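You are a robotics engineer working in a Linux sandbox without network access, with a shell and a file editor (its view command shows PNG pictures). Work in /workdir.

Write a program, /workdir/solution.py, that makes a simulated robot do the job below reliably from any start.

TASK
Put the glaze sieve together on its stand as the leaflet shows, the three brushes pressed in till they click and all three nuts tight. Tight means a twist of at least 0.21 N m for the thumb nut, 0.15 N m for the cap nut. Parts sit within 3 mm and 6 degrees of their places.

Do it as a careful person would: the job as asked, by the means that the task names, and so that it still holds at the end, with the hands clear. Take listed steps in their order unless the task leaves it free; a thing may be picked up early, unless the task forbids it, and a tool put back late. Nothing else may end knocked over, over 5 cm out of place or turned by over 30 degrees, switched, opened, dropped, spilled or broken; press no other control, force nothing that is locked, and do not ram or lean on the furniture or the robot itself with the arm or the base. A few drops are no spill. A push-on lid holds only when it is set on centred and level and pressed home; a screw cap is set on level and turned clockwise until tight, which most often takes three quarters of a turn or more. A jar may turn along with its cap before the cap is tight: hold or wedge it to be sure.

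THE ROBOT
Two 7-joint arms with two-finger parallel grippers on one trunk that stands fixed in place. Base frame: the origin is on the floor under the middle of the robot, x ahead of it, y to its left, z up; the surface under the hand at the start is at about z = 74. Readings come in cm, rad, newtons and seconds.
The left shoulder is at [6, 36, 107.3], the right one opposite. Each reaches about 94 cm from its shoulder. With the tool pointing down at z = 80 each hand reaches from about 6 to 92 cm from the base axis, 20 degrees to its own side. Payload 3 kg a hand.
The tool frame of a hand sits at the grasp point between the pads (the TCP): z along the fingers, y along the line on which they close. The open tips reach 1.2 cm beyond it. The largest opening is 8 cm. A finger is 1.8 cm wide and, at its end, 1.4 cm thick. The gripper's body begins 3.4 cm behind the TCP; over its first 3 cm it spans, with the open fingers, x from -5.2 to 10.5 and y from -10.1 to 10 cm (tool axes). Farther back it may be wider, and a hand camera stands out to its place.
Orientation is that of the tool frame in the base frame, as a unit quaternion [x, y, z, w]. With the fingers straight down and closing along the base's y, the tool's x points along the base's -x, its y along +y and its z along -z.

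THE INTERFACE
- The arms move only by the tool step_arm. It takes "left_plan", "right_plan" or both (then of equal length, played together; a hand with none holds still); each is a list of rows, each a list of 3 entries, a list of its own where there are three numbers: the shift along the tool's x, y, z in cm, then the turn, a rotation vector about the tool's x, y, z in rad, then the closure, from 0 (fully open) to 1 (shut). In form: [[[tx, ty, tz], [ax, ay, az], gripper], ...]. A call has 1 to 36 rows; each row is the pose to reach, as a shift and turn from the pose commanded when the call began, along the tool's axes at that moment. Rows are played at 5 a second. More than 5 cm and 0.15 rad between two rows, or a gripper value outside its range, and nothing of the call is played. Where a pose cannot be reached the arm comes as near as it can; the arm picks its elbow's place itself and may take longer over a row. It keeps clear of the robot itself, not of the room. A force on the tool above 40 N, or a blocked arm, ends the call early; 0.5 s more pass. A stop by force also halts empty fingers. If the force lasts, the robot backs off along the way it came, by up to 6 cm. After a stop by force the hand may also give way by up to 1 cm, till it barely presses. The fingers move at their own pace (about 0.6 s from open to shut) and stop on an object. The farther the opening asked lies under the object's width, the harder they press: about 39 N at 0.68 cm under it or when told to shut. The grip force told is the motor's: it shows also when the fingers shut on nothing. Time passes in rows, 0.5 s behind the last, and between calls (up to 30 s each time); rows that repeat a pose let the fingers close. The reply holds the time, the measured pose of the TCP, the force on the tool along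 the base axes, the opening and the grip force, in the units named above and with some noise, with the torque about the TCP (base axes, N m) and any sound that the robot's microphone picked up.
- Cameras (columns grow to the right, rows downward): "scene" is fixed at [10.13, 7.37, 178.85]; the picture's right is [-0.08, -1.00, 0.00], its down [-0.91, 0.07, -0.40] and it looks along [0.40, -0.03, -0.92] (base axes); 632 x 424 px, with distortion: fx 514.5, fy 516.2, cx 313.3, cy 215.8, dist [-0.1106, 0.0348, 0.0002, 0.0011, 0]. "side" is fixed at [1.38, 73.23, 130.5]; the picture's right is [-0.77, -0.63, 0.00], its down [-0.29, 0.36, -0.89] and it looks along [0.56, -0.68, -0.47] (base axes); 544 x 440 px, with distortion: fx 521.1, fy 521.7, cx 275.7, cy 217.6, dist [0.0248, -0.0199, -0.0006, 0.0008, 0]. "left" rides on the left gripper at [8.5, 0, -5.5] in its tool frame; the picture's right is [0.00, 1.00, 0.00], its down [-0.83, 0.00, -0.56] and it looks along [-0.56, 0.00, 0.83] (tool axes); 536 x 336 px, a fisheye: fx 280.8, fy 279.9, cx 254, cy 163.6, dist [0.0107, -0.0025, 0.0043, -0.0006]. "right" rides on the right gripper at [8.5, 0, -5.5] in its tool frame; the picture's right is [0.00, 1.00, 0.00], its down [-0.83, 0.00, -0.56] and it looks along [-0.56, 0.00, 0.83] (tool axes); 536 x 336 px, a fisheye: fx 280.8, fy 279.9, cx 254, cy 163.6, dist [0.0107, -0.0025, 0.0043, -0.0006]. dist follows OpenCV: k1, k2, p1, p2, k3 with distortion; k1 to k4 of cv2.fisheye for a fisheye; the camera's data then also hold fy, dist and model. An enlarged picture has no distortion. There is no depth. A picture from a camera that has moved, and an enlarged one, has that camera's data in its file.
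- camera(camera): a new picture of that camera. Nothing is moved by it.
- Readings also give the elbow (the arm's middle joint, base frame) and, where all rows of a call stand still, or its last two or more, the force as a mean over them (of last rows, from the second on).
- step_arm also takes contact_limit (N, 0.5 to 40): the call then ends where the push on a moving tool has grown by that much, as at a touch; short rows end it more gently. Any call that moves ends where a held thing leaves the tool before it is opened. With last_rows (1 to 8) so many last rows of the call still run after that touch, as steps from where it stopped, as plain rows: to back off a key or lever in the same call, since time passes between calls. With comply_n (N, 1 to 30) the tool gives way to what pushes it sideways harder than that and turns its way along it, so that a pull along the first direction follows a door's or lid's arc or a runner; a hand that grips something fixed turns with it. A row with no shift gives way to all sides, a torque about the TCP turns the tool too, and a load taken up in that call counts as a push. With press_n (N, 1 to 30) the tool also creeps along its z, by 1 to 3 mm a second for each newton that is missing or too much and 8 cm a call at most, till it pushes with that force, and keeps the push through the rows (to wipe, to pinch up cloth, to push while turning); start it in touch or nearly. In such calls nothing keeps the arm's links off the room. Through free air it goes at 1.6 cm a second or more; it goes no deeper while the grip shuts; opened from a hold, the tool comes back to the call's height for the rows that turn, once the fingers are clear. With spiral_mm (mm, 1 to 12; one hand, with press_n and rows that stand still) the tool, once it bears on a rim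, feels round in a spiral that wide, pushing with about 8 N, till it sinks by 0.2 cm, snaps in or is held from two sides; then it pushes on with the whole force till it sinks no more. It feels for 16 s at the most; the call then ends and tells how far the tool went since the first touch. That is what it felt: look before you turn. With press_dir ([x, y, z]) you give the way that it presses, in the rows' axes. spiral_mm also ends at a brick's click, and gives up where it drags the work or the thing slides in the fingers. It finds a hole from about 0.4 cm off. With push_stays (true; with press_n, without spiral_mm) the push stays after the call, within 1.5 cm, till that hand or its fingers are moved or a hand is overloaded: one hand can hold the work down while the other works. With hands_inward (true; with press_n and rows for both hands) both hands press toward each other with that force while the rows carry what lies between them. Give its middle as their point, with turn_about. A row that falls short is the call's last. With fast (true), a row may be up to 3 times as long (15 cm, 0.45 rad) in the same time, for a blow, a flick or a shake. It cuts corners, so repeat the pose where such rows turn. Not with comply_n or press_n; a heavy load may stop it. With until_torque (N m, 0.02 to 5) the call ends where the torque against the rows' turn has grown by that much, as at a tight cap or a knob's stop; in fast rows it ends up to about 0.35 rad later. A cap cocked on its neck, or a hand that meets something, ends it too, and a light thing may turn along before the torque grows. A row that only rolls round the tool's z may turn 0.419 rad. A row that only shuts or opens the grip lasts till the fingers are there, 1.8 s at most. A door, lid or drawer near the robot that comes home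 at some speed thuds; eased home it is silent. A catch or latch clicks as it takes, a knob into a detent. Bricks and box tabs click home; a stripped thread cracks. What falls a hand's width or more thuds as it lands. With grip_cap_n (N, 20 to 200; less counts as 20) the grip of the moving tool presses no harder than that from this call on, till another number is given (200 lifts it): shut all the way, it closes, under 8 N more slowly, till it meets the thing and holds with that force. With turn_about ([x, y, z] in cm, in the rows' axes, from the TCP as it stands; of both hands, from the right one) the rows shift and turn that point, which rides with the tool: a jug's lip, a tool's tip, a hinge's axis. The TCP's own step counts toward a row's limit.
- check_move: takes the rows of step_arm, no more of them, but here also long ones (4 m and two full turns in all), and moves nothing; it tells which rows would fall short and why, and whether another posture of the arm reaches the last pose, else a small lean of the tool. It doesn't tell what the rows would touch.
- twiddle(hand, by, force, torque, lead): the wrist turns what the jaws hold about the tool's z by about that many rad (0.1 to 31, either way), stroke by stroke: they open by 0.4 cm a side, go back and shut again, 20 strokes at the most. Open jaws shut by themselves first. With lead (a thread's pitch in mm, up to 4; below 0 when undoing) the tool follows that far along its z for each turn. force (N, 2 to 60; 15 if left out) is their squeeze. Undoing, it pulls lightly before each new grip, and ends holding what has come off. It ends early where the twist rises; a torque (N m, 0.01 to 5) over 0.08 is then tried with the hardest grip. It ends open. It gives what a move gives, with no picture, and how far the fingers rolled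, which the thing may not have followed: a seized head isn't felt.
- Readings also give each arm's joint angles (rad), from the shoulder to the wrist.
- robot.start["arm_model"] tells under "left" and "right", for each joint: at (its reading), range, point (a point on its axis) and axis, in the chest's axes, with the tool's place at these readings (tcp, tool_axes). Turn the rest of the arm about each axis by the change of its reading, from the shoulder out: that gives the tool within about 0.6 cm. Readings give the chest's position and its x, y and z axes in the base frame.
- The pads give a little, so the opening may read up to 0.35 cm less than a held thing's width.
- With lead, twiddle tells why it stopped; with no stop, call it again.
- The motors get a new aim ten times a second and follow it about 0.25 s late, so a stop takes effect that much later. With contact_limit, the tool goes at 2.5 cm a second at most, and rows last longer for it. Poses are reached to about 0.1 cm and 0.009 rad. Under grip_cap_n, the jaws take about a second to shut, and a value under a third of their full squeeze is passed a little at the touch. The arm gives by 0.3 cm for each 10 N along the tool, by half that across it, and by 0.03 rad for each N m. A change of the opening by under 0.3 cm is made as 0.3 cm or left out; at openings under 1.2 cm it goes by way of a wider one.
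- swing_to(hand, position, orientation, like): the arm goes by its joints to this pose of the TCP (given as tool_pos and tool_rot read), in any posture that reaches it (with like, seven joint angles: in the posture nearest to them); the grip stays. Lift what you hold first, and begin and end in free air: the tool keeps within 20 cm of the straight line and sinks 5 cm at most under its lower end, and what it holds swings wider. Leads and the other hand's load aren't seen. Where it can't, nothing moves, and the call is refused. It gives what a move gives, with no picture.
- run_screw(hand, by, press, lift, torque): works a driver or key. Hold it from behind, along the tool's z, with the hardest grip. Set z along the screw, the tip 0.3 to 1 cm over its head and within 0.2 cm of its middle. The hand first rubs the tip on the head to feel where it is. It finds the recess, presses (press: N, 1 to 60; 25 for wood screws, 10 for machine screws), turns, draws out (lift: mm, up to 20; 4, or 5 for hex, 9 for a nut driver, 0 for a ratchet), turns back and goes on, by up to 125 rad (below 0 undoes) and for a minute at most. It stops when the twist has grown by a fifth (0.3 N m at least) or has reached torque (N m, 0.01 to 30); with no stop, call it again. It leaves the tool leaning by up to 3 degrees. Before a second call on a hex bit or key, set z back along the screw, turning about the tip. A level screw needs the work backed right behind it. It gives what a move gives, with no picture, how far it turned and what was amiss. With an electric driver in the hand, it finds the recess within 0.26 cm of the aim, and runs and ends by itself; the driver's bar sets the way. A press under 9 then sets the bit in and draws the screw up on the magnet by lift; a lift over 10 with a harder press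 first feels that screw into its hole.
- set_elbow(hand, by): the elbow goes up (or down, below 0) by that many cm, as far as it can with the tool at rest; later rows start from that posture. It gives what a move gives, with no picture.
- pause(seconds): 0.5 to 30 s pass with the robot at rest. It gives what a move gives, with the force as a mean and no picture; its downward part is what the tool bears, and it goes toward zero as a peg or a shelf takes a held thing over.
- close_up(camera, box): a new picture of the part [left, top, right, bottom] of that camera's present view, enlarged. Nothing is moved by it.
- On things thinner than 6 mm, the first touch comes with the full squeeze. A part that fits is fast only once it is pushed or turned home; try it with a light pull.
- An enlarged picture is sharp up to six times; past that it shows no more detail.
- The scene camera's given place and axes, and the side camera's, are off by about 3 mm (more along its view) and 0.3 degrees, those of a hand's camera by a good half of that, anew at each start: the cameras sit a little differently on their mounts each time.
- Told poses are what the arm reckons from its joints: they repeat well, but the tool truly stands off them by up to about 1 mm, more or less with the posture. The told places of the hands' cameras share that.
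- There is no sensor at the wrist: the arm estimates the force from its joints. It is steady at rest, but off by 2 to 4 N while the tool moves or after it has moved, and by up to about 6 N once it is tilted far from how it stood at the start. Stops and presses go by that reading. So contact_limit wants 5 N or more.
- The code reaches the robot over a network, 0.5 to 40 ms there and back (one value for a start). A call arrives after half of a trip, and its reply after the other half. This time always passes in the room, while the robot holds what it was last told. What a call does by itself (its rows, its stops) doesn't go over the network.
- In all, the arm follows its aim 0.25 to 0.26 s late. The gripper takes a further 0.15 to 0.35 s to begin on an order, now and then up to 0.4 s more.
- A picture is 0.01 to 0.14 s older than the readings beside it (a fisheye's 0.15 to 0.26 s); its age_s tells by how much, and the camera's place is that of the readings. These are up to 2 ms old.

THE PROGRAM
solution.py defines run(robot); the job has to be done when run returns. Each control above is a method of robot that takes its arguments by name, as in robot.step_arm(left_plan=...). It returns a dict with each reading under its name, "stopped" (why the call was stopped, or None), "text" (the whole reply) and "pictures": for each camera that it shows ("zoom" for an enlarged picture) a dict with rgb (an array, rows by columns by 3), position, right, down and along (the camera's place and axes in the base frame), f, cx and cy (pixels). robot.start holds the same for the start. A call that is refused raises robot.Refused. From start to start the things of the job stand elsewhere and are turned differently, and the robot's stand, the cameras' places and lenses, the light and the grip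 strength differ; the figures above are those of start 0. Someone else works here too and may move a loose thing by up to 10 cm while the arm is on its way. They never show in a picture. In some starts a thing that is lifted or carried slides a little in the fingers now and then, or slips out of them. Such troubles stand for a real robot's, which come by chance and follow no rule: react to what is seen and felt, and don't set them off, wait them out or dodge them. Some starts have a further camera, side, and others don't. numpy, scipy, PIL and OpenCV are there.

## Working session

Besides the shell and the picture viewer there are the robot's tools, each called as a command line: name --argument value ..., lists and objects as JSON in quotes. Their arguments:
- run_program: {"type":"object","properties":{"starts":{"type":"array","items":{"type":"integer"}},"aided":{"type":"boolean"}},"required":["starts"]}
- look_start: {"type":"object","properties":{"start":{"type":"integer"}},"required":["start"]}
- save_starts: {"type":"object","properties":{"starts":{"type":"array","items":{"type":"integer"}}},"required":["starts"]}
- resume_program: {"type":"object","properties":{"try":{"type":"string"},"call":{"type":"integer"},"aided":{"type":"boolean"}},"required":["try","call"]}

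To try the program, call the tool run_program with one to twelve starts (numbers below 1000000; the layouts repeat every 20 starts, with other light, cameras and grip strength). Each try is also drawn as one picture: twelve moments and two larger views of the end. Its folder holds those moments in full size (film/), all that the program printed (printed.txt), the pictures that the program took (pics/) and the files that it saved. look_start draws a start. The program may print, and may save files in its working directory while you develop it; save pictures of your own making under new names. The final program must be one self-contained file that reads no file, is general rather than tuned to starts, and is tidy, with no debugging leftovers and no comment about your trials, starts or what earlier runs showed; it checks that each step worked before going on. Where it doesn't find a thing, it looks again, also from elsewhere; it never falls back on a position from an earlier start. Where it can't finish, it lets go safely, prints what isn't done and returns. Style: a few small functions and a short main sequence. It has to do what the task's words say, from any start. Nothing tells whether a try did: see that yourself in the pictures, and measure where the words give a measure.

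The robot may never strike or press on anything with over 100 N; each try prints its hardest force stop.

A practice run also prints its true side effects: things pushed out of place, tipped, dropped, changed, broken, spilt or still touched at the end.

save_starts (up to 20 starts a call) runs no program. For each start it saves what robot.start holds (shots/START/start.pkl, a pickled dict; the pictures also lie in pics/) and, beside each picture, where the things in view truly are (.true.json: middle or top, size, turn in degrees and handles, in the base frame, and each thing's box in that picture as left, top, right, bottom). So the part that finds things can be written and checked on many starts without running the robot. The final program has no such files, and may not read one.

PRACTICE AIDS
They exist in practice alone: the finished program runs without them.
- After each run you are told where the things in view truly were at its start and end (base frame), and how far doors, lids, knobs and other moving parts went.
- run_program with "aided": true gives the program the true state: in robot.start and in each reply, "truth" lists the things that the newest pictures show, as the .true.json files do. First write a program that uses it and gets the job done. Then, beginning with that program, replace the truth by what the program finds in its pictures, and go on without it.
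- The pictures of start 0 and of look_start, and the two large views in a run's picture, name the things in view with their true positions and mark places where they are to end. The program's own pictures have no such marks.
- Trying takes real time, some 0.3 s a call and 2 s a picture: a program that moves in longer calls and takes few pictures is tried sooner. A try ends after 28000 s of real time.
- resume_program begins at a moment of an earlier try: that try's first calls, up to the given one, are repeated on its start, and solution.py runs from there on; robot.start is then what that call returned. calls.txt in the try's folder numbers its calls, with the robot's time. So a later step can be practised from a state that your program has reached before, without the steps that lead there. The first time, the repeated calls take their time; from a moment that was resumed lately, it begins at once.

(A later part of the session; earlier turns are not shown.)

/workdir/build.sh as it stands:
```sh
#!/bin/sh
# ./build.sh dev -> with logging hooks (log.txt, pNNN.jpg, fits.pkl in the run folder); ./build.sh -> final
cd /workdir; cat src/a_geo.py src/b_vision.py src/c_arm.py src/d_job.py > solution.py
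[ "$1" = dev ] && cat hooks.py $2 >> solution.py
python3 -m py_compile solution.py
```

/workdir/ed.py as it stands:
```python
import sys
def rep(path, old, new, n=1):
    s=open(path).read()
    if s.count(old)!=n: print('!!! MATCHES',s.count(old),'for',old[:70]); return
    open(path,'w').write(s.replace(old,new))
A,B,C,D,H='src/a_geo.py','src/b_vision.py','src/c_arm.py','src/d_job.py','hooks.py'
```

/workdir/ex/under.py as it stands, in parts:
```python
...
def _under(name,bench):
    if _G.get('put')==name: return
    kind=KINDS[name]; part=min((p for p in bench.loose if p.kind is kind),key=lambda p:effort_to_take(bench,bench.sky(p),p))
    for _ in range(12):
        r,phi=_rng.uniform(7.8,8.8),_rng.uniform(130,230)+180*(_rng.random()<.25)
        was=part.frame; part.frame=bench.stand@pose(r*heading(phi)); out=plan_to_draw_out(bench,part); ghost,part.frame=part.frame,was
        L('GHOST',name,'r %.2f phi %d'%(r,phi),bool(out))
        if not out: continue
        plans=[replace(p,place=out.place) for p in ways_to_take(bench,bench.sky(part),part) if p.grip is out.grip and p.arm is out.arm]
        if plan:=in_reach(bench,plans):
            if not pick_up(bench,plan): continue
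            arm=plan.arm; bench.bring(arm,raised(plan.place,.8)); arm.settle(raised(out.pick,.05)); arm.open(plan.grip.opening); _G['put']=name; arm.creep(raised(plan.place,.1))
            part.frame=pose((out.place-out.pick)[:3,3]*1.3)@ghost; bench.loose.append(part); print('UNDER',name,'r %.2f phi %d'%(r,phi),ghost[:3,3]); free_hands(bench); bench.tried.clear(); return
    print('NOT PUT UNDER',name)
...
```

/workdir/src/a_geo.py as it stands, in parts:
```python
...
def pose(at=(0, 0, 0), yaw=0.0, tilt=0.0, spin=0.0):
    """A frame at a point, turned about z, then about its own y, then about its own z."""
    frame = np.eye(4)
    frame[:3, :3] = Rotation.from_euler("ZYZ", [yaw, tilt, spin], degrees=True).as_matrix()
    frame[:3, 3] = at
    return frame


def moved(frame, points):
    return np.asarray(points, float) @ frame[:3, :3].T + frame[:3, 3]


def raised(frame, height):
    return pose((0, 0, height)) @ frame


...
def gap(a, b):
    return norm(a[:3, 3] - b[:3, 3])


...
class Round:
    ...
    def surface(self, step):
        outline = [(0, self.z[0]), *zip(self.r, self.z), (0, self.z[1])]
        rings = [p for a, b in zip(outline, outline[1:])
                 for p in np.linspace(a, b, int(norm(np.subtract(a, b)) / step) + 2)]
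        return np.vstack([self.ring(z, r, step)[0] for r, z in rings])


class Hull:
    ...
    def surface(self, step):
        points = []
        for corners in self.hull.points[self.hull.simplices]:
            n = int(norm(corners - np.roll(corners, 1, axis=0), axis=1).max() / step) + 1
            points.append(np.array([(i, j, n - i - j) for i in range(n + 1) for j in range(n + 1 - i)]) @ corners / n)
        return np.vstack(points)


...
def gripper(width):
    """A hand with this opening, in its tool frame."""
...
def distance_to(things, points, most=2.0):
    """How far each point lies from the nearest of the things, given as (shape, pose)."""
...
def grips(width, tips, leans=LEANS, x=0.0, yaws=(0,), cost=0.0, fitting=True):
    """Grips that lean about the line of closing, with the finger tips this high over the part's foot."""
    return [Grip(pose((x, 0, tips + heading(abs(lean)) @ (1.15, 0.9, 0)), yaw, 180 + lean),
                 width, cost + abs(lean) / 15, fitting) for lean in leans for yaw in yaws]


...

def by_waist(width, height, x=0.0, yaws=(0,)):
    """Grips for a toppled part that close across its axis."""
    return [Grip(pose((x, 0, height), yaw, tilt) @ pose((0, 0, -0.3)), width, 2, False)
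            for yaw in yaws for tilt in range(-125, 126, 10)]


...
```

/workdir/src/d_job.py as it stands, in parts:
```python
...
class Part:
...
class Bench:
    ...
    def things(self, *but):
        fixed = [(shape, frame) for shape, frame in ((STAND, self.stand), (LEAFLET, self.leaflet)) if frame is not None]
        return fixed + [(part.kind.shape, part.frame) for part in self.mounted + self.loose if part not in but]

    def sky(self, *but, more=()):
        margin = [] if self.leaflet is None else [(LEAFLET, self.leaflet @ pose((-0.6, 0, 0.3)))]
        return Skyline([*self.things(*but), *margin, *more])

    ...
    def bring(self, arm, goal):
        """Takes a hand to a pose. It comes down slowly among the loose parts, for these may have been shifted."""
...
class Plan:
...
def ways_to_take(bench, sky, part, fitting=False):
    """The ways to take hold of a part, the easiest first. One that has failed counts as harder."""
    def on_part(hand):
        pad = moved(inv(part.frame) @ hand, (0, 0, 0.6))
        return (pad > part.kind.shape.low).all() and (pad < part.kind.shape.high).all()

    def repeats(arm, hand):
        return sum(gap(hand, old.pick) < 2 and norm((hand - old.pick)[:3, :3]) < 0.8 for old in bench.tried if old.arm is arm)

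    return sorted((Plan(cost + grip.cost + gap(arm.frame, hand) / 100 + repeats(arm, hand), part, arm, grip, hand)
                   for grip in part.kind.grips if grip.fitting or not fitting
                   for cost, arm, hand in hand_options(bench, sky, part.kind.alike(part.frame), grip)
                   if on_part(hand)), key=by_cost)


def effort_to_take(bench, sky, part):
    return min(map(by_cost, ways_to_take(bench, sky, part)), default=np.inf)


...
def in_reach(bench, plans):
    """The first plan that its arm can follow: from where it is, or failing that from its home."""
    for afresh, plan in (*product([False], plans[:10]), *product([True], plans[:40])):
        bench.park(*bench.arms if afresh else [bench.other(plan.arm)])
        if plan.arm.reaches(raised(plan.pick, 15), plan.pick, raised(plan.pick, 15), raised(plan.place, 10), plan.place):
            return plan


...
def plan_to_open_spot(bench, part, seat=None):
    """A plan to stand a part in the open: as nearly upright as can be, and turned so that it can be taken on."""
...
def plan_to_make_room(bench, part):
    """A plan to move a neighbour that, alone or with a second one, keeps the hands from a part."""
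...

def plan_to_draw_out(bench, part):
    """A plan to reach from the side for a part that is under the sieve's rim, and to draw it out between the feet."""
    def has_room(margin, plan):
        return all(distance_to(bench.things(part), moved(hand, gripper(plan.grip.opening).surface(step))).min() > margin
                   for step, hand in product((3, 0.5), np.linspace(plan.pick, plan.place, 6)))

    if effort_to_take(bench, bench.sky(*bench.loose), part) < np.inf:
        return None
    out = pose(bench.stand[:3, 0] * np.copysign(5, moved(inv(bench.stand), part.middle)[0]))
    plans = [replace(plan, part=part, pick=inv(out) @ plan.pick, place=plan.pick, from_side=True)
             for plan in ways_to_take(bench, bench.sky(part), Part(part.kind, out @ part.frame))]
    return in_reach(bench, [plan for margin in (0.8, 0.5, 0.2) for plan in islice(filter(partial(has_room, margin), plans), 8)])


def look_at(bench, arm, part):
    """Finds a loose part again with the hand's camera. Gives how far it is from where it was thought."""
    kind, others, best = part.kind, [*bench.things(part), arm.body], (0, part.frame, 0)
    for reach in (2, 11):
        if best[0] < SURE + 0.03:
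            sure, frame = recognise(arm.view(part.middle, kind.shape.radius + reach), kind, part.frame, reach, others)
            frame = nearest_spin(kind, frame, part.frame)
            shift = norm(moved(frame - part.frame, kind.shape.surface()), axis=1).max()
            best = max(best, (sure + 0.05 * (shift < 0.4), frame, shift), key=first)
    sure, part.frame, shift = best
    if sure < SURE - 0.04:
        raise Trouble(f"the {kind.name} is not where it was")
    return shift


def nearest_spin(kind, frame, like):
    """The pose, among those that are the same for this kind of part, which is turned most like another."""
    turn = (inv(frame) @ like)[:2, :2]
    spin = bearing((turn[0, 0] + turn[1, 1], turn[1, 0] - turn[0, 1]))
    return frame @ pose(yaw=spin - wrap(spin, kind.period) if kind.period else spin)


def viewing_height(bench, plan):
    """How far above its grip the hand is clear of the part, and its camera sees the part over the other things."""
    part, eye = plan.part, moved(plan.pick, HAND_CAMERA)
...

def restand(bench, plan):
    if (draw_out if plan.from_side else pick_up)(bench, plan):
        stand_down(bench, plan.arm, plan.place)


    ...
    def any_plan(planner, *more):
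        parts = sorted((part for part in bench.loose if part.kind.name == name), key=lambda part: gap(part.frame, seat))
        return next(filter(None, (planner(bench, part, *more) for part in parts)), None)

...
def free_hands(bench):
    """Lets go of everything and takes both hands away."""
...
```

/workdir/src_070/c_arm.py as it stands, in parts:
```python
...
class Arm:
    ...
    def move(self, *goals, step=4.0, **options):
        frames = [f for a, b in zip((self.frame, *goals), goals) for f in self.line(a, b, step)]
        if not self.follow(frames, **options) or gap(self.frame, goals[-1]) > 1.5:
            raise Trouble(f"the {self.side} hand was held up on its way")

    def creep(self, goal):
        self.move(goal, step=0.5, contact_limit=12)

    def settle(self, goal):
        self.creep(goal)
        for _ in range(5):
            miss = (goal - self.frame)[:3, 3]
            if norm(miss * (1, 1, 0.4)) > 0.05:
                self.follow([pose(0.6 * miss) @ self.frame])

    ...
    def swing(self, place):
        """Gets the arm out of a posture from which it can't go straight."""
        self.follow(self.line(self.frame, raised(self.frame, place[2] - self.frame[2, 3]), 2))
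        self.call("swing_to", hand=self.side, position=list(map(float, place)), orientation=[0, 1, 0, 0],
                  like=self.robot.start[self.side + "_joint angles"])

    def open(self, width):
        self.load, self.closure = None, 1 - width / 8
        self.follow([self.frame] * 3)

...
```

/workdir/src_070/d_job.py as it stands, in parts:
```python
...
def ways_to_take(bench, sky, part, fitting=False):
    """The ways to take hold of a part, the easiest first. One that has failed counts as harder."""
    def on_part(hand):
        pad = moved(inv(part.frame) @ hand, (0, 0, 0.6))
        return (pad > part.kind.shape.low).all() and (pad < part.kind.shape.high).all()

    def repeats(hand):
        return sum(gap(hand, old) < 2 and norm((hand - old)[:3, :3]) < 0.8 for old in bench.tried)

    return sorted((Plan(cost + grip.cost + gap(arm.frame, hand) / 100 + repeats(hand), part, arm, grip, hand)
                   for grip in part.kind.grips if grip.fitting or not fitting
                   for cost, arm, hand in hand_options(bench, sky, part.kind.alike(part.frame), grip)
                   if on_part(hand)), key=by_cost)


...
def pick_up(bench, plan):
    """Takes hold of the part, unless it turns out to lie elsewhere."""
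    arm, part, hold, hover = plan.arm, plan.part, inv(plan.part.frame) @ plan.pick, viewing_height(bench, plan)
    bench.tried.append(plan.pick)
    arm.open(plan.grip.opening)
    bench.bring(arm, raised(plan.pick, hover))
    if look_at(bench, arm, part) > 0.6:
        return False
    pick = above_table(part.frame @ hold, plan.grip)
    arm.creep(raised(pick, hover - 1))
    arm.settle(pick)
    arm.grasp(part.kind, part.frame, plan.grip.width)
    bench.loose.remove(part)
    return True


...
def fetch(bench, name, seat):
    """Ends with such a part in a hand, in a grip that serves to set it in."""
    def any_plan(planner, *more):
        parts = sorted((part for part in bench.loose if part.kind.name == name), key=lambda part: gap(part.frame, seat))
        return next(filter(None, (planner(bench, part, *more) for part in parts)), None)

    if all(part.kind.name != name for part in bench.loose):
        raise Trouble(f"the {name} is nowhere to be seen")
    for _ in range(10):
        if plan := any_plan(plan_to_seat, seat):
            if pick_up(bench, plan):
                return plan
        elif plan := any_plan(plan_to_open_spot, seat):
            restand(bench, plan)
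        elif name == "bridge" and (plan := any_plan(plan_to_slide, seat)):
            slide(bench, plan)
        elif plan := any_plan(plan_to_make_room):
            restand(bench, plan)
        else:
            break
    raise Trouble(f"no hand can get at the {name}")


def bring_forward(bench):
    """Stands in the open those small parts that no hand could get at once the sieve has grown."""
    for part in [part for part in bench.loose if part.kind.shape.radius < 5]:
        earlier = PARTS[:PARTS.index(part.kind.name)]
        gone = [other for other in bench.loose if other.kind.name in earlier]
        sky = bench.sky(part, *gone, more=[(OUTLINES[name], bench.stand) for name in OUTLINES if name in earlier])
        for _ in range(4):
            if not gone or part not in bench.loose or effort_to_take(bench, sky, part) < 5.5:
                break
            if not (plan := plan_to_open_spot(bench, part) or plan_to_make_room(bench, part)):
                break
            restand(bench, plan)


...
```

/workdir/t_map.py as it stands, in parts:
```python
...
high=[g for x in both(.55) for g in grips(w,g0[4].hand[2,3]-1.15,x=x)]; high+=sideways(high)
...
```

```bash
cd /workdir && cp src_070/a_geo.py src/a_geo.py && cp src_070/d_job.py src/d_job.py && cat > e1.py <<'EOF'
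from ed import *
rep(A,'''def by_waist(''','''def by_tips(width, top):
    """Grips with the leading corners of the pads, just good enough to draw a round part over the table."""
    return grips(width, top - 1.3, [-35], -0.9, cost=6) + grips(width, top - 1.3, [55], 1.0, cost=4)


def by_waist(''')
rep(D,'''    def repeats(hand):
        return sum(gap(hand, old) < 2 and norm((hand - old)[:3, :3]) < 0.8 for old in bench.tried)
''','''    def repeats(arm, hand):
        return sum(by is arm and gap(hand, old) < 2 and norm((hand - old)[:3, :3]) < 0.8 for by, old in bench.tried)
''')
rep(D,"+ repeats(hand), part","+ repeats(arm, hand), part")
rep(D,"    bench.tried.append(plan.pick)\n","    bench.tried.append((arm, plan.pick))\n")
rep(D,'''def restand(bench, plan):''','''def plan_to_draw_out(bench, part):
    """A plan to reach from the side for a part that is under the sieve's rim, and to draw it out between the feet."""
    def has_room(margin, plan):
        return all(distance_to(bench.things(part), moved(hand, gripper(plan.grip.opening).surface(step))).min() > margin
                   for step, hand in product((3, 0.5), np.linspace(plan.pick, plan.place, 6)))

    if effort_to_take(bench, bench.sky(*bench.loose), part) < np.inf:
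        return None
    kind, out = part.kind, pose(bench.stand[:3, 0] * np.copysign(5, moved(inv(bench.stand), part.middle)[0]))
    if not kind.period:
        kind = replace(kind, grips=kind.grips + by_tips(kind.grips[0].width, kind.shape.high[2]))
    plans = [replace(plan, part=part, pick=inv(out) @ plan.pick, place=plan.pick)
             for plan in ways_to_take(bench, bench.sky(part), Part(kind, out @ part.frame))]
    roomy = (islice(filter(partial(has_room, margin), plans), 8) for margin in (0.8, 0.5, 0.2))
    return in_reach(bench, [plan for group in roomy for plan in group])


def draw_out(bench, plan):
    """Draws a part into the open. That winds the wrist up, so the arm then takes a fresh posture."""
    arm, part = plan.arm, plan.part
    above = raised(plan.place, viewing_height(bench, replace(plan, pick=plan.place)))
    bench.tried.append((arm, plan.place))
    arm.open(plan.grip.opening)
    bench.bring(arm, above)
    if look_at(bench, arm, part) < 0.25:
        arm.creep(plan.place)
        with suppress(Trouble):
            arm.settle(plan.pick)
            arm.open(0)
            part.frame = plan.place @ inv(plan.pick) @ part.frame
        arm.move(raised(plan.place, 0.1), step=0.5)
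        arm.open(plan.grip.opening)
        arm.move(above, step=1)
        look_at(bench, arm, part)
        arm.swing(arm.home[:3, 3])


def restand(bench, plan):''')
rep(D,'''        elif plan := any_plan(plan_to_make_room):
            restand(bench, plan)
''','''        elif plan := any_plan(plan_to_make_room):
            restand(bench, plan)
        elif plan := any_plan(plan_to_draw_out):
            draw_out(bench, plan)
''')
rep(D,'''            if not (plan := plan_to_open_spot(bench, part) or plan_to_make_room(bench, part)):
                break
            restand(bench, plan)
''','''            if plan := plan_to_open_spot(bench, part) or plan_to_make_room(bench, part):
                restand(bench, plan)
            elif plan := plan_to_draw_out(bench, part):
                draw_out(bench, plan)
            else:
                break
''')
rep('ex/under.py',"for p in ways_to_take(bench,bench.sky(part),part) if p.grip is out.grip and p.arm is out.arm]","for p in ways_to_take(bench,bench.sky(part),Part(replace(kind,grips=[out.grip]),part.frame)) if p.arm is out.arm]")
rep('ex/under.py',"replace(p,place=out.place)","replace(p,place=out.place,part=part)")
rep('ex/under.py',"free_hands(bench); bench.tried.clear()","arm.swing(arm.home[:3,3]); bench.tried.clear()")
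rep('ex/under.py',"uniform(7.8,8.8)","uniform(7.8,9.4)")
rep('ex/under.py',"range(12)","range(25)")
EOF
PYTHONPATH=. python3 e1.py; ./build.sh dev ex/under.py; OMP_NUM_THREADS=1 python3 t_side3.py "cap nut" bush
```

```text
cap nut (51.68, 15.79) r 9.38 [] SIDE ['left 3.1 [  0.   0. -35.]', 'right 5.4 [  0.   0. -35.]', 'left 3.7 [-190.    0.   55.]'] 2s
cap nut (52.2, 15.7) r 8.86 [] SIDE ['left 8.9 [-50.   0. -35.]', 'left 9.4 [-190.    0.   55.]', 'right 10.7 [ 10.   0. -35.]'] 2s
cap nut (52.6, 15.5) r 8.42 [] SIDE ['left 9.2 [  0.   0. -35.]', 'right 11.4 [  0.   0. -35.]', 'left 9.4 [-190.    0.   55.]'] 3s
cap nut (53, 15.2) r 7.96 [] SIDE ['left 9.1 [-10.   0. -35.]', 'right 12.1 [-10.   0. -35.]'] 2s
cap nut (55.6, 19.2) r 7.87 [] SIDE ['left 8.8 [-50.   0. -35.]', 'right 16.5 [-40.   0. -35.]'] 2s
cap nut (53.8, 15) r 7.13 [] SIDE [] 2s
bush (51.68, 15.79) r 9.38 [] SIDE ['left 8.9 [-50.   0. -35.]', 'left 8.9 [-180.    0.   55.]', 'right 7.9 [170.   0.  55.]'] 2s
bush (52.2, 15.7) r 8.86 [] SIDE ['left 8.9 [-50.   0. -35.]', 'right 10.7 [ 10.   0. -35.]', 'left 9.4 [-190.    0.   55.]'] 2s
bush (52.6, 15.5) r 8.42 [] SIDE ['left 9.2 [-10.   0. -35.]', 'right 12.2 [-10.   0. -35.]', 'left 9.3 [-190.    0.   55.]'] 2s
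bush (53, 15.2) r 7.96 [] SIDE ['left 9.1 [-10.   0. -35.]', 'right 11.2 [  0.   0. -35.]'] 1s
bush (55.6, 19.2) r 7.87 [] SIDE ['left 8.8 [-50.   0. -35.]', 'right 16.4 [-40.   0. -35.]'] 1s
bush (53.8, 15) r 7.13 [] SIDE [] 1s
```

```bash
cd /workdir && cat > e1.py <<'EOF'
from ed import *
rep(D,'''    if effort_to_take(bench, bench.sky(*bench.loose), part) < np.inf:
        return None
    kind, out = part.kind, pose(bench.stand[:3, 0] * np.copysign(5, moved(inv(bench.stand), part.middle)[0]))
''','''    x, y, _ = moved(inv(bench.stand), part.middle)
    if np.hypot(x, y) > 10.5:
        return None
    kind, out = part.kind, pose(np.copysign(5, x) * bench.stand[:3, 0])
''')
EOF
PYTHONPATH=. python3 e1.py; ./build.sh dev ex/under.py
```

```text
(no output)
```

run_program --starts '[1728,1700,1703,1705]'

```text
start 1728: the program ran to its end; ended at 1229 s after 780 calls; force stops 0; side effects: none; picture: runs/073_start1728/film.png
truly, at the start (base frame, cm): mesh screen middle [51.3, 29.6, 75.8], turned -103.0 degrees; brush rotor middle [41.6, -1.3, 78.9], turned 176.0 degrees; sieve hopper middle [71.9, 38.7, 77.0], turned -93.0 degrees; sieve bridge middle [69.8, -19.4, 74.6], turned -39.0 degrees; brass bush middle [53.9, -23.4, 75.1], turned -133.0 degrees; sieve crank middle [72.4, 22.9, 76.3], turned 38.0 degrees; sieve brush middle [38.4, -23.4, 75.7], turned 7.0 degrees; sieve brush middle [49.1, 10.4, 75.7], turned -4.0 degrees; sieve brush middle [46.1, -17.8, 75.7], turned -127.0 degrees; thumb nut middle [62.3, -1.8, 74.7], turned 70.0 degrees; thumb nut middle [44.6, 20.1, 74.7], turned 158.0 degrees; cap nut middle [49.3, 16.9, 74.9], turned 105.0 degrees; catch bowl middle [60.7, 13.2, 76.3], turned -13.0 degrees
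truly, at the end (base frame, cm): mesh screen middle [60.7, 13.3, 82.2], turned -126.0 degrees; brush rotor middle [60.9, 12.5, 87.1], turned -162.0 degrees; sieve hopper middle [60.7, 13.2, 84.0], turned -105.0 degrees; sieve bridge middle [60.7, 13.2, 87.6], turned 78.0 degrees; brass bush middle [43.6, -6.6, 75.1], turned 106.0 degrees; sieve crank middle [72.4, 22.9, 76.3], turned 38.0 degrees; sieve brush middle [61.7, 10.2, 82.6], turned -85.0 degrees; sieve brush middle [62.9, 15.8, 82.6], turned -159.0 degrees; sieve brush middle [57.4, 14.0, 82.6], turned -26.0 degrees; thumb nut middle [62.3, -1.8, 74.7], turned 70.0 degrees; thumb nut middle [43.5, 10.0, 74.7], turned -175.0 degrees; cap nut middle [42.1, -20.7, 74.9], turned -160.0 degrees
UNDER bush r 8.45 phi 220 [53.16  9.3  74.  ]
Mishap: the bush slipped out of the fingers.
Mishap: the bush slipped out of the fingers.
GOT bush
UNDER cap nut r 8.20 phi 200 [52.51 12.14 74.  ]
Mishap: the cap nut is not where it was.
Mishap: the cap nut slipped out of the fingers.
GOT cap nut
UNDER thumb nut r 8.15 phi 153 [54.34 18.4  74.  ]
Mishap: no hand can get at the thumb nut.
GOT thumb nut
The sieve is together.
real 1079 s

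start 1700: the program ran to its end; ended at 879 s after 543 calls; force stops 0; side effects: none; picture: runs/073_start1700/film.png
truly, at the start (base frame, cm): mesh screen middle [35.0, 27.5, 75.8], turned 96.0 degrees; brush rotor middle [45.6, -13.3, 78.9], turned -34.0 degrees; sieve hopper middle [54.1, 34.0, 77.0], turned -86.0 degrees; sieve bridge middle [73.4, -25.4, 74.6], turned 150.0 degrees; brass bush middle [50.0, -30.1, 75.1], turned 29.0 degrees; sieve crank middle [68.9, 4.3, 76.3], turned -107.0 degrees; sieve brush middle [62.5, 11.1, 75.7], turned -116.0 degrees; sieve brush middle [65.8, -7.2, 75.7], turned -179.0 degrees; sieve brush middle [57.0, -12.2, 75.7], turned 117.0 degrees; thumb nut middle [59.9, 21.5, 74.7], turned -22.0 degrees; thumb nut middle [38.2, 9.0, 74.7], turned -146.0 degrees; cap nut middle [36.2, 2.5, 74.9], turned -9.0 degrees; catch bowl middle [50.6, 8.0, 76.3], turned 6.0 degrees; leaflet middle [82.9, 11.7, 87.3], turned -85.0 degrees
truly, at the end (base frame, cm): mesh screen middle [50.6, 8.1, 82.2], turned 82.0 degrees; brush rotor middle [50.9, 8.8, 87.1], turned -23.0 degrees; sieve hopper middle [50.6, 8.1, 84.0], turned -106.0 degrees; sieve bridge middle [50.6, 8.0, 87.6], turned -83.0 degrees; brass bush middle [64.7, -19.0, 75.1], turned 155.0 degrees; sieve crank middle [68.9, 4.3, 76.3], turned -107.0 degrees; sieve brush middle [51.8, 11.1, 82.6], turned -38.0 degrees; sieve brush middle [52.6, 5.5, 82.6], turned 67.0 degrees; sieve brush middle [47.3, 7.7, 82.6], turned -125.0 degrees; thumb nut middle [59.9, 21.5, 74.7], turned -22.0 degrees; thumb nut middle [38.2, 9.0, 74.7], turned -146.0 degrees; cap nut middle [44.6, 30.8, 74.9], turned -114.0 degrees
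Mishap: the fingers missed the bridge.
UNDER bush r 9.39 phi 227 [44.96  0.4  74.  ]
GOT bush
Mishap: the left hand was held up on its way.
GOT cap nut
NOT PUT UNDER thumb nut
The sieve is together.
real 772 s

start 1703: the program ran to its end; ended at 954 s after 577 calls; force stops 2, the hardest at 40 N; side effects: none; picture: runs/073_start1703/film.png
truly, at the start (base frame, cm): mesh screen middle [47.4, 21.7, 75.8], turned 177.0 degrees; brush rotor middle [35.3, -29.8, 78.9], turned -66.0 degrees; sieve hopper middle [64.8, 14.8, 77.0], turned -106.0 degrees; sieve bridge middle [49.6, -39.6, 74.6], turned -92.0 degrees; brass bush middle [41.5, -41.8, 75.1], turned 61.0 degrees; sieve crank middle [62.7, -19.7, 76.3], turned 52.0 degrees; sieve brush middle [41.9, -3.9, 75.7], turned 15.0 degrees; sieve brush middle [37.0, -8.4, 75.7], turned 79.0 degrees; sieve brush middle [58.7, -32.1, 75.7], turned -149.0 degrees; thumb nut middle [67.0, -10.0, 74.7], turned 107.0 degrees; thumb nut middle [43.2, 4.7, 74.7], turned 90.0 degrees; cap nut middle [31.8, -0.1, 74.9], turned -104.0 degrees; catch bowl middle [52.6, -5.3, 76.3], turned -6.0 degrees; leaflet middle [84.6, -10.3, 87.3], turned -95.0 degrees
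truly, at the end (base frame, cm): mesh screen middle [52.6, -5.2, 82.2], turned 170.0 degrees; brush rotor middle [53.2, -4.6, 87.1], turned -39.0 degrees; sieve hopper middle [52.6, -5.2, 84.0], turned -109.0 degrees; sieve bridge middle [52.5, -5.4, 87.6], turned -96.0 degrees; brass bush middle [39.9, 10.9, 75.1], turned 133.0 degrees; sieve crank middle [62.7, -19.7, 76.3], turned 52.0 degrees; sieve brush middle [54.7, -2.6, 82.6], turned -72.0 degrees; sieve brush middle [49.4, -4.7, 82.6], turned -156.0 degrees; sieve brush middle [53.8, -8.3, 82.6], turned 96.0 degrees; thumb nut middle [43.3, -4.8, 74.7], turned -55.0 degrees; thumb nut middle [36.8, -20.9, 74.7], turned 90.0 degrees; cap nut middle [56.3, 18.2, 74.9], turned 119.0 degrees
UNDER cap nut r 8.46 phi 169 [44.37 -2.97 74.  ]
GOT cap nut
UNDER thumb nut r 9.26 phi 185 [43.22 -5.22 74.  ]
GOT thumb nut
UNDER bush r 8.89 phi 150 [45.29 -0.12 74.  ]
Mishap: no hand can get at the bush.
GOT bush
The sieve is together.
real 813 s

start 1705: the program ran to its end; ended at 1220 s after 759 calls; force stops 0; side effects: none; picture: runs/073_start1705/film.png
truly, at the start (base frame, cm): mesh screen middle [51.7, 46.2, 75.8], turned -114.0 degrees; brush rotor middle [55.0, -12.0, 78.9], turned -59.0 degrees; sieve hopper middle [72.7, 34.9, 77.0], turned 111.0 degrees; sieve bridge middle [70.8, -29.8, 74.6], turned 143.0 degrees; brass bush middle [54.2, -22.2, 75.1], turned 115.0 degrees; sieve crank middle [78.2, 10.4, 76.3], turned 97.0 degrees; sieve brush middle [58.6, -2.2, 75.7], turned -8.0 degrees; sieve brush middle [48.2, 8.5, 75.7], turned -162.0 degrees; sieve brush middle [76.4, 1.7, 75.7], turned 42.0 degrees; thumb nut middle [53.6, 24.4, 74.7], turned -163.0 degrees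; thumb nut middle [48.0, 25.4, 74.7], turned 31.0 degrees; cap nut middle [82.3, -8.3, 74.9], turned -55.0 degrees; catch bowl middle [66.7, 12.1, 76.3], turned 2.0 degrees
truly, at the end (base frame, cm): mesh screen middle [66.8, 12.2, 82.2], turned -141.0 degrees; brush rotor middle [67.2, 12.9, 87.1], turned -27.0 degrees; sieve hopper middle [66.8, 12.1, 84.0], turned 136.0 degrees; sieve bridge middle [66.7, 12.1, 87.6], turned -87.0 degrees; brass bush middle [51.1, 1.4, 75.1], turned 34.0 degrees; sieve crank middle [56.4, -12.3, 76.3], turned -60.0 degrees; sieve brush middle [68.3, 15.1, 82.6], turned 167.0 degrees; sieve brush middle [63.5, 12.0, 82.6], turned 121.0 degrees; sieve brush middle [68.6, 9.4, 82.6], turned 121.0 degrees; thumb nut middle [53.6, 24.4, 74.7], turned -163.0 degrees; thumb nut middle [50.0, 35.9, 74.7], turned 12.0 degrees; cap nut middle [62.3, 40.7, 74.9], turned -103.0 degrees
UNDER cap nut r 7.86 phi 177 [58.81 12.05 74.  ]
GOT cap nut
Mishap: the left hand was held up on its way.
Mishap: the left hand was held up on its way.
UNDER thumb nut r 7.89 phi 181 [58.8  11.49 74.  ]
GOT thumb nut
UNDER bush r 9.25 phi 185 [57.51 10.8  74.  ]
GOT bush
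The sieve is together.
real 1021 s
```

```bash
cd /workdir && for s in 1728 1700 1703 1705; do echo "== $s"; W=170 ./lg 073 $s "" 2000 | grep -v "elbow\|fit \|free_hands\| check\|0 None\|GHOST" | grep -B1 "TROUBLE\|REFUSED\|above 40\|exceed\|left the tool" | grep -v "^--"; W=170 ./lg 073 $s "MOUNT under" 2000 | grep -B2 "SWING" | grep -c look_at; done
```

```text
== 1728
 524 593 pick_up ok
 526 595 step_arm 391 right {} [49.39, 7.67, 82.58] F [-1.4, -0.1, 1.5] w 0.0 ['row 4 (right hand): the held thing left the tool; the commanded pose is now the measured o
 526 595 stand_down TROUBLE the bush slipped out of the fingers
 666 732 pick_up ok
 668 735 step_arm 476 right {} [51.82, -21.23, 78.35] F [-1.5, -1.4, -0.7] w 0.0 ['row 7 (right hand): the held thing left the tool; the commanded pose is now the measure
 668 735 stand_down TROUBLE the bush slipped out of the fingers
 800 897 recognise p000 cap nut r11 0.00 [46.16 13.54 74. ] y-12.4 t0.0
 800 897 look_at TROUBLE the cap nut is not where it was
 800 897 pick_up TROUBLE the cap nut is not where it was
 876 985 pick_up ok
 881 991 step_arm 632 left {} [44.85, -4.97, 82.02] F [-1.4, 1.1, 1.9] w 0.0 ['row 14 (left hand): the held thing left the tool; the commanded pose is now the measured on
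 881 991 stand_down TROUBLE the cap nut slipped out of the fingers
3
== 1700
 391 439 look_at ok 0.35
 396 449 pick_up TROUBLE the fingers missed the bridge
3
== 1703
2
== 1705
 655 750 step_arm 474 left {'cl': 12} [52.75, 24.95, 79.56] F [0.9, -0.4, 2.3] w 4.16 ['left hand out of reach: row 1 (row 1: joint 6 at its end ; short by 1.5 cm and 0.0
 655 750 pick_up TROUBLE the left hand was held up on its way
2
```

```bash
cd /workdir && W=200 ./lg 073 1700 "MOUNT bridge" 30 | grep -v "elbow"; grep -n "stopped\|force" runs/073_start1703/log.txt | grep -v "changed by as much" | cut -c1-230 | head; grep -n "" runs/073_start1700/calls.txt | sed -n '268,290p' | cut -c1-160
```

```text
 375 414 === MOUNT bridge call 281
 383 426 in_reach plan_to_seat 3 bridge 5.7 right [ 72. -25. 76. -31. 0. -24.] [ 51. 6. 89. 96. 0. -24.]
 391 439 recognise p065 bridge r2 0.74 [ 73.23 -25.28 74. ] y149.5 t0.0
 391 439 look_at ok 0.35
 396 449 pick_up TROUBLE the fingers missed the bridge
 402 460 free_hands ok
 442 460 in_reach plan_to_seat 3 bridge 5.5 right [ 72. -31. 76. -29. 0. -24.] [ 51. 6. 89. 96. 0. -24.]
 450 493 recognise p086 bridge r2 0.76 [ 73.71 -31.81 74. ] y151.1 t0.0
 450 493 look_at ok 0.52
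 455 500 pick_up ok
 475 516 fit find_load p087 BRIDGE 0.86 [50.45 8.02 91.08] y-84.0 t0.4 d [ 0.01 0. -0.15] 
 475 516 fit find_seat p087 STAND 0.81 [50.48 8.07 73.99] y6.4 t0.0 d [ 0.02 0.07 -0.01] 
 475 516 aim goal [ 50.66 6.46 88.74 96.91 0.07 -24.02] held [-0.78 -0.02 2.25]
 478 518 fit find_load p088 BRIDGE 0.87 [50.47 8.08 90.27] y-83.7 t0.2 d [-0. 0.01 0. ] 
 479 518 fit find_seat p088 STAND 0.82 [50.47 8.09 73.98] y6.6 t0.0 d [ 0.01 0.08 -0.02] 
 479 518 aim goal [ 50.66 6.46 88.74 97.24 -0.01 -23.92] held [-0.79 -0.02 2.25]
 486 524 step_arm 353 right {'cl': 10} [50.74, 6.49, 88.7] F [-4.5, -1.3, 2.4] w 3.38 []
 486 525 set_in ok
 489 528 fit is_seated p089 BRIDGE 0.88 [50.57 8.1 86.96] y-83.5 t0.2 d [ 0.1 0.02 -0.04] 
 490 528 fit is_seated p089 BRIDGE 0.87 [50.57 8.11 86.96] y-83.4 t0.2 d [ 0.1 0.02 -0. ] 
 490 528 leave_seated ok
 490 528 === MOUNT under bush call 358
 491 528 in_reach plan_to_draw_out 0 None
 491 528 GHOST bush r 9.24 phi 317 False
 492 528 in_reach plan_to_draw_out 0 None
131: 340  350   step_arm 233 right {'contact_limit': 28} [49.95, -4.98, 85.51] F [1.3, -1.7, 1.8] w 0.01 ['heard: snap', 'stopped in row 13 (right hand): the force on the tool passed its limit at 40 N (the readings are from after 
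150: 384  408   step_arm 269 right {'contact_limit': 22} [53.65, -8.03, 85.48] F [0.5, -0.8, 2.9] w 0.89 ['heard: snap', 'stopped in row 12 (right hand): the force on the tool passed its limit at 40 N (the readings are from after 
268:268 402.2 s pause
269:269 402.3 s close_up
270:270 403.6 s step_arm
271:271 404.6 s pause
272:272 404.6 s close_up
273:273 405.7 s step_arm
274:274 406.4 s step_arm
275:275 407.1 s step_arm
276:276 409.7 s step_arm
277:277 410.4 s step_arm
278:278 411.9 s step_arm
279:279 413.2 s step_arm
280:280 414.2 s pause
281:281 414.2 s close_up
282:282 418.1 s step_arm
283:283 425.3 s step_arm
284:284 426.3 s set_elbow
285:285 426.3 s check_move
286:286 427.8 s step_arm
287:287 428.5 s step_arm
288:288 435.4 s step_arm
289:289 436.9 s set_elbow
290:290 437.6 s step_arm
```

```bash
cd /workdir && ./build.sh && cp -r src src_074; diff src_070/d_job.py src/d_job.py | grep '^>' | cut -c3- ; python3 -m pyflakes solution.py 2>&1 | head; grep -n "open(\|pickle\|truth\|_G\[" solution.py | grep -v "\.open(\|def open" | head; wc -l solution.py
```

```text
    def repeats(arm, hand):
        return sum(by is arm and gap(hand, old) < 2 and norm((hand - old)[:3, :3]) < 0.8 for by, old in bench.tried)
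    return sorted((Plan(cost + grip.cost + gap(arm.frame, hand) / 100 + repeats(arm, hand), part, arm, grip, hand)
    bench.tried.append((arm, plan.pick))
def plan_to_draw_out(bench, part):
    """A plan to reach from the side for a part that is under the sieve's rim, and to draw it out between the feet."""
    def has_room(margin, plan):
        return all(distance_to(bench.things(part), moved(hand, gripper(plan.grip.opening).surface(step))).min() > margin
                   for step, hand in product((3, 0.5), np.linspace(plan.pick, plan.place, 6)))

    x, y, _ = moved(inv(bench.stand), part.middle)
    if np.hypot(x, y) > 10.5:
        return None
    kind, out = part.kind, pose(np.copysign(5, x) * bench.stand[:3, 0])
    if not kind.period:
        kind = replace(kind, grips=kind.grips + by_tips(kind.grips[0].width, kind.shape.high[2]))
    plans = [replace(plan, part=part, pick=inv(out) @ plan.pick, place=plan.pick)
             for plan in ways_to_take(bench, bench.sky(part), Part(kind, out @ part.frame))]
    roomy = (islice(filter(partial(has_room, margin), plans), 8) for margin in (0.8, 0.5, 0.2))
    return in_reach(bench, [plan for group in roomy for plan in group])


def draw_out(bench, plan):
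    """Draws a part into the open. That winds the wrist up, so the arm then takes a fresh posture."""
    arm, part = plan.arm, plan.part
    above = raised(plan.place, viewing_height(bench, replace(plan, pick=plan.place)))
    bench.tried.append((arm, plan.place))
    arm.open(plan.grip.opening)
    bench.bring(arm, above)
    if look_at(bench, arm, part) < 0.25:
        arm.creep(plan.place)
        with suppress(Trouble):
            arm.settle(plan.pick)
            arm.open(0)
            part.frame = plan.place @ inv(plan.pick) @ part.frame
        arm.move(raised(plan.place, 0.1), step=0.5)
        arm.open(plan.grip.opening)
        arm.move(above, step=1)
        look_at(bench, arm, part)
        arm.swing(arm.home[:3, 3])


        elif plan := any_plan(plan_to_draw_out):
            draw_out(bench, plan)
            if plan := plan_to_open_spot(bench, part) or plan_to_make_room(bench, part):
                restand(bench, plan)
            elif plan := plan_to_draw_out(bench, part):
                draw_out(bench, plan)
            else:
python3.13: No module named pyflakes
1720 solution.py
```

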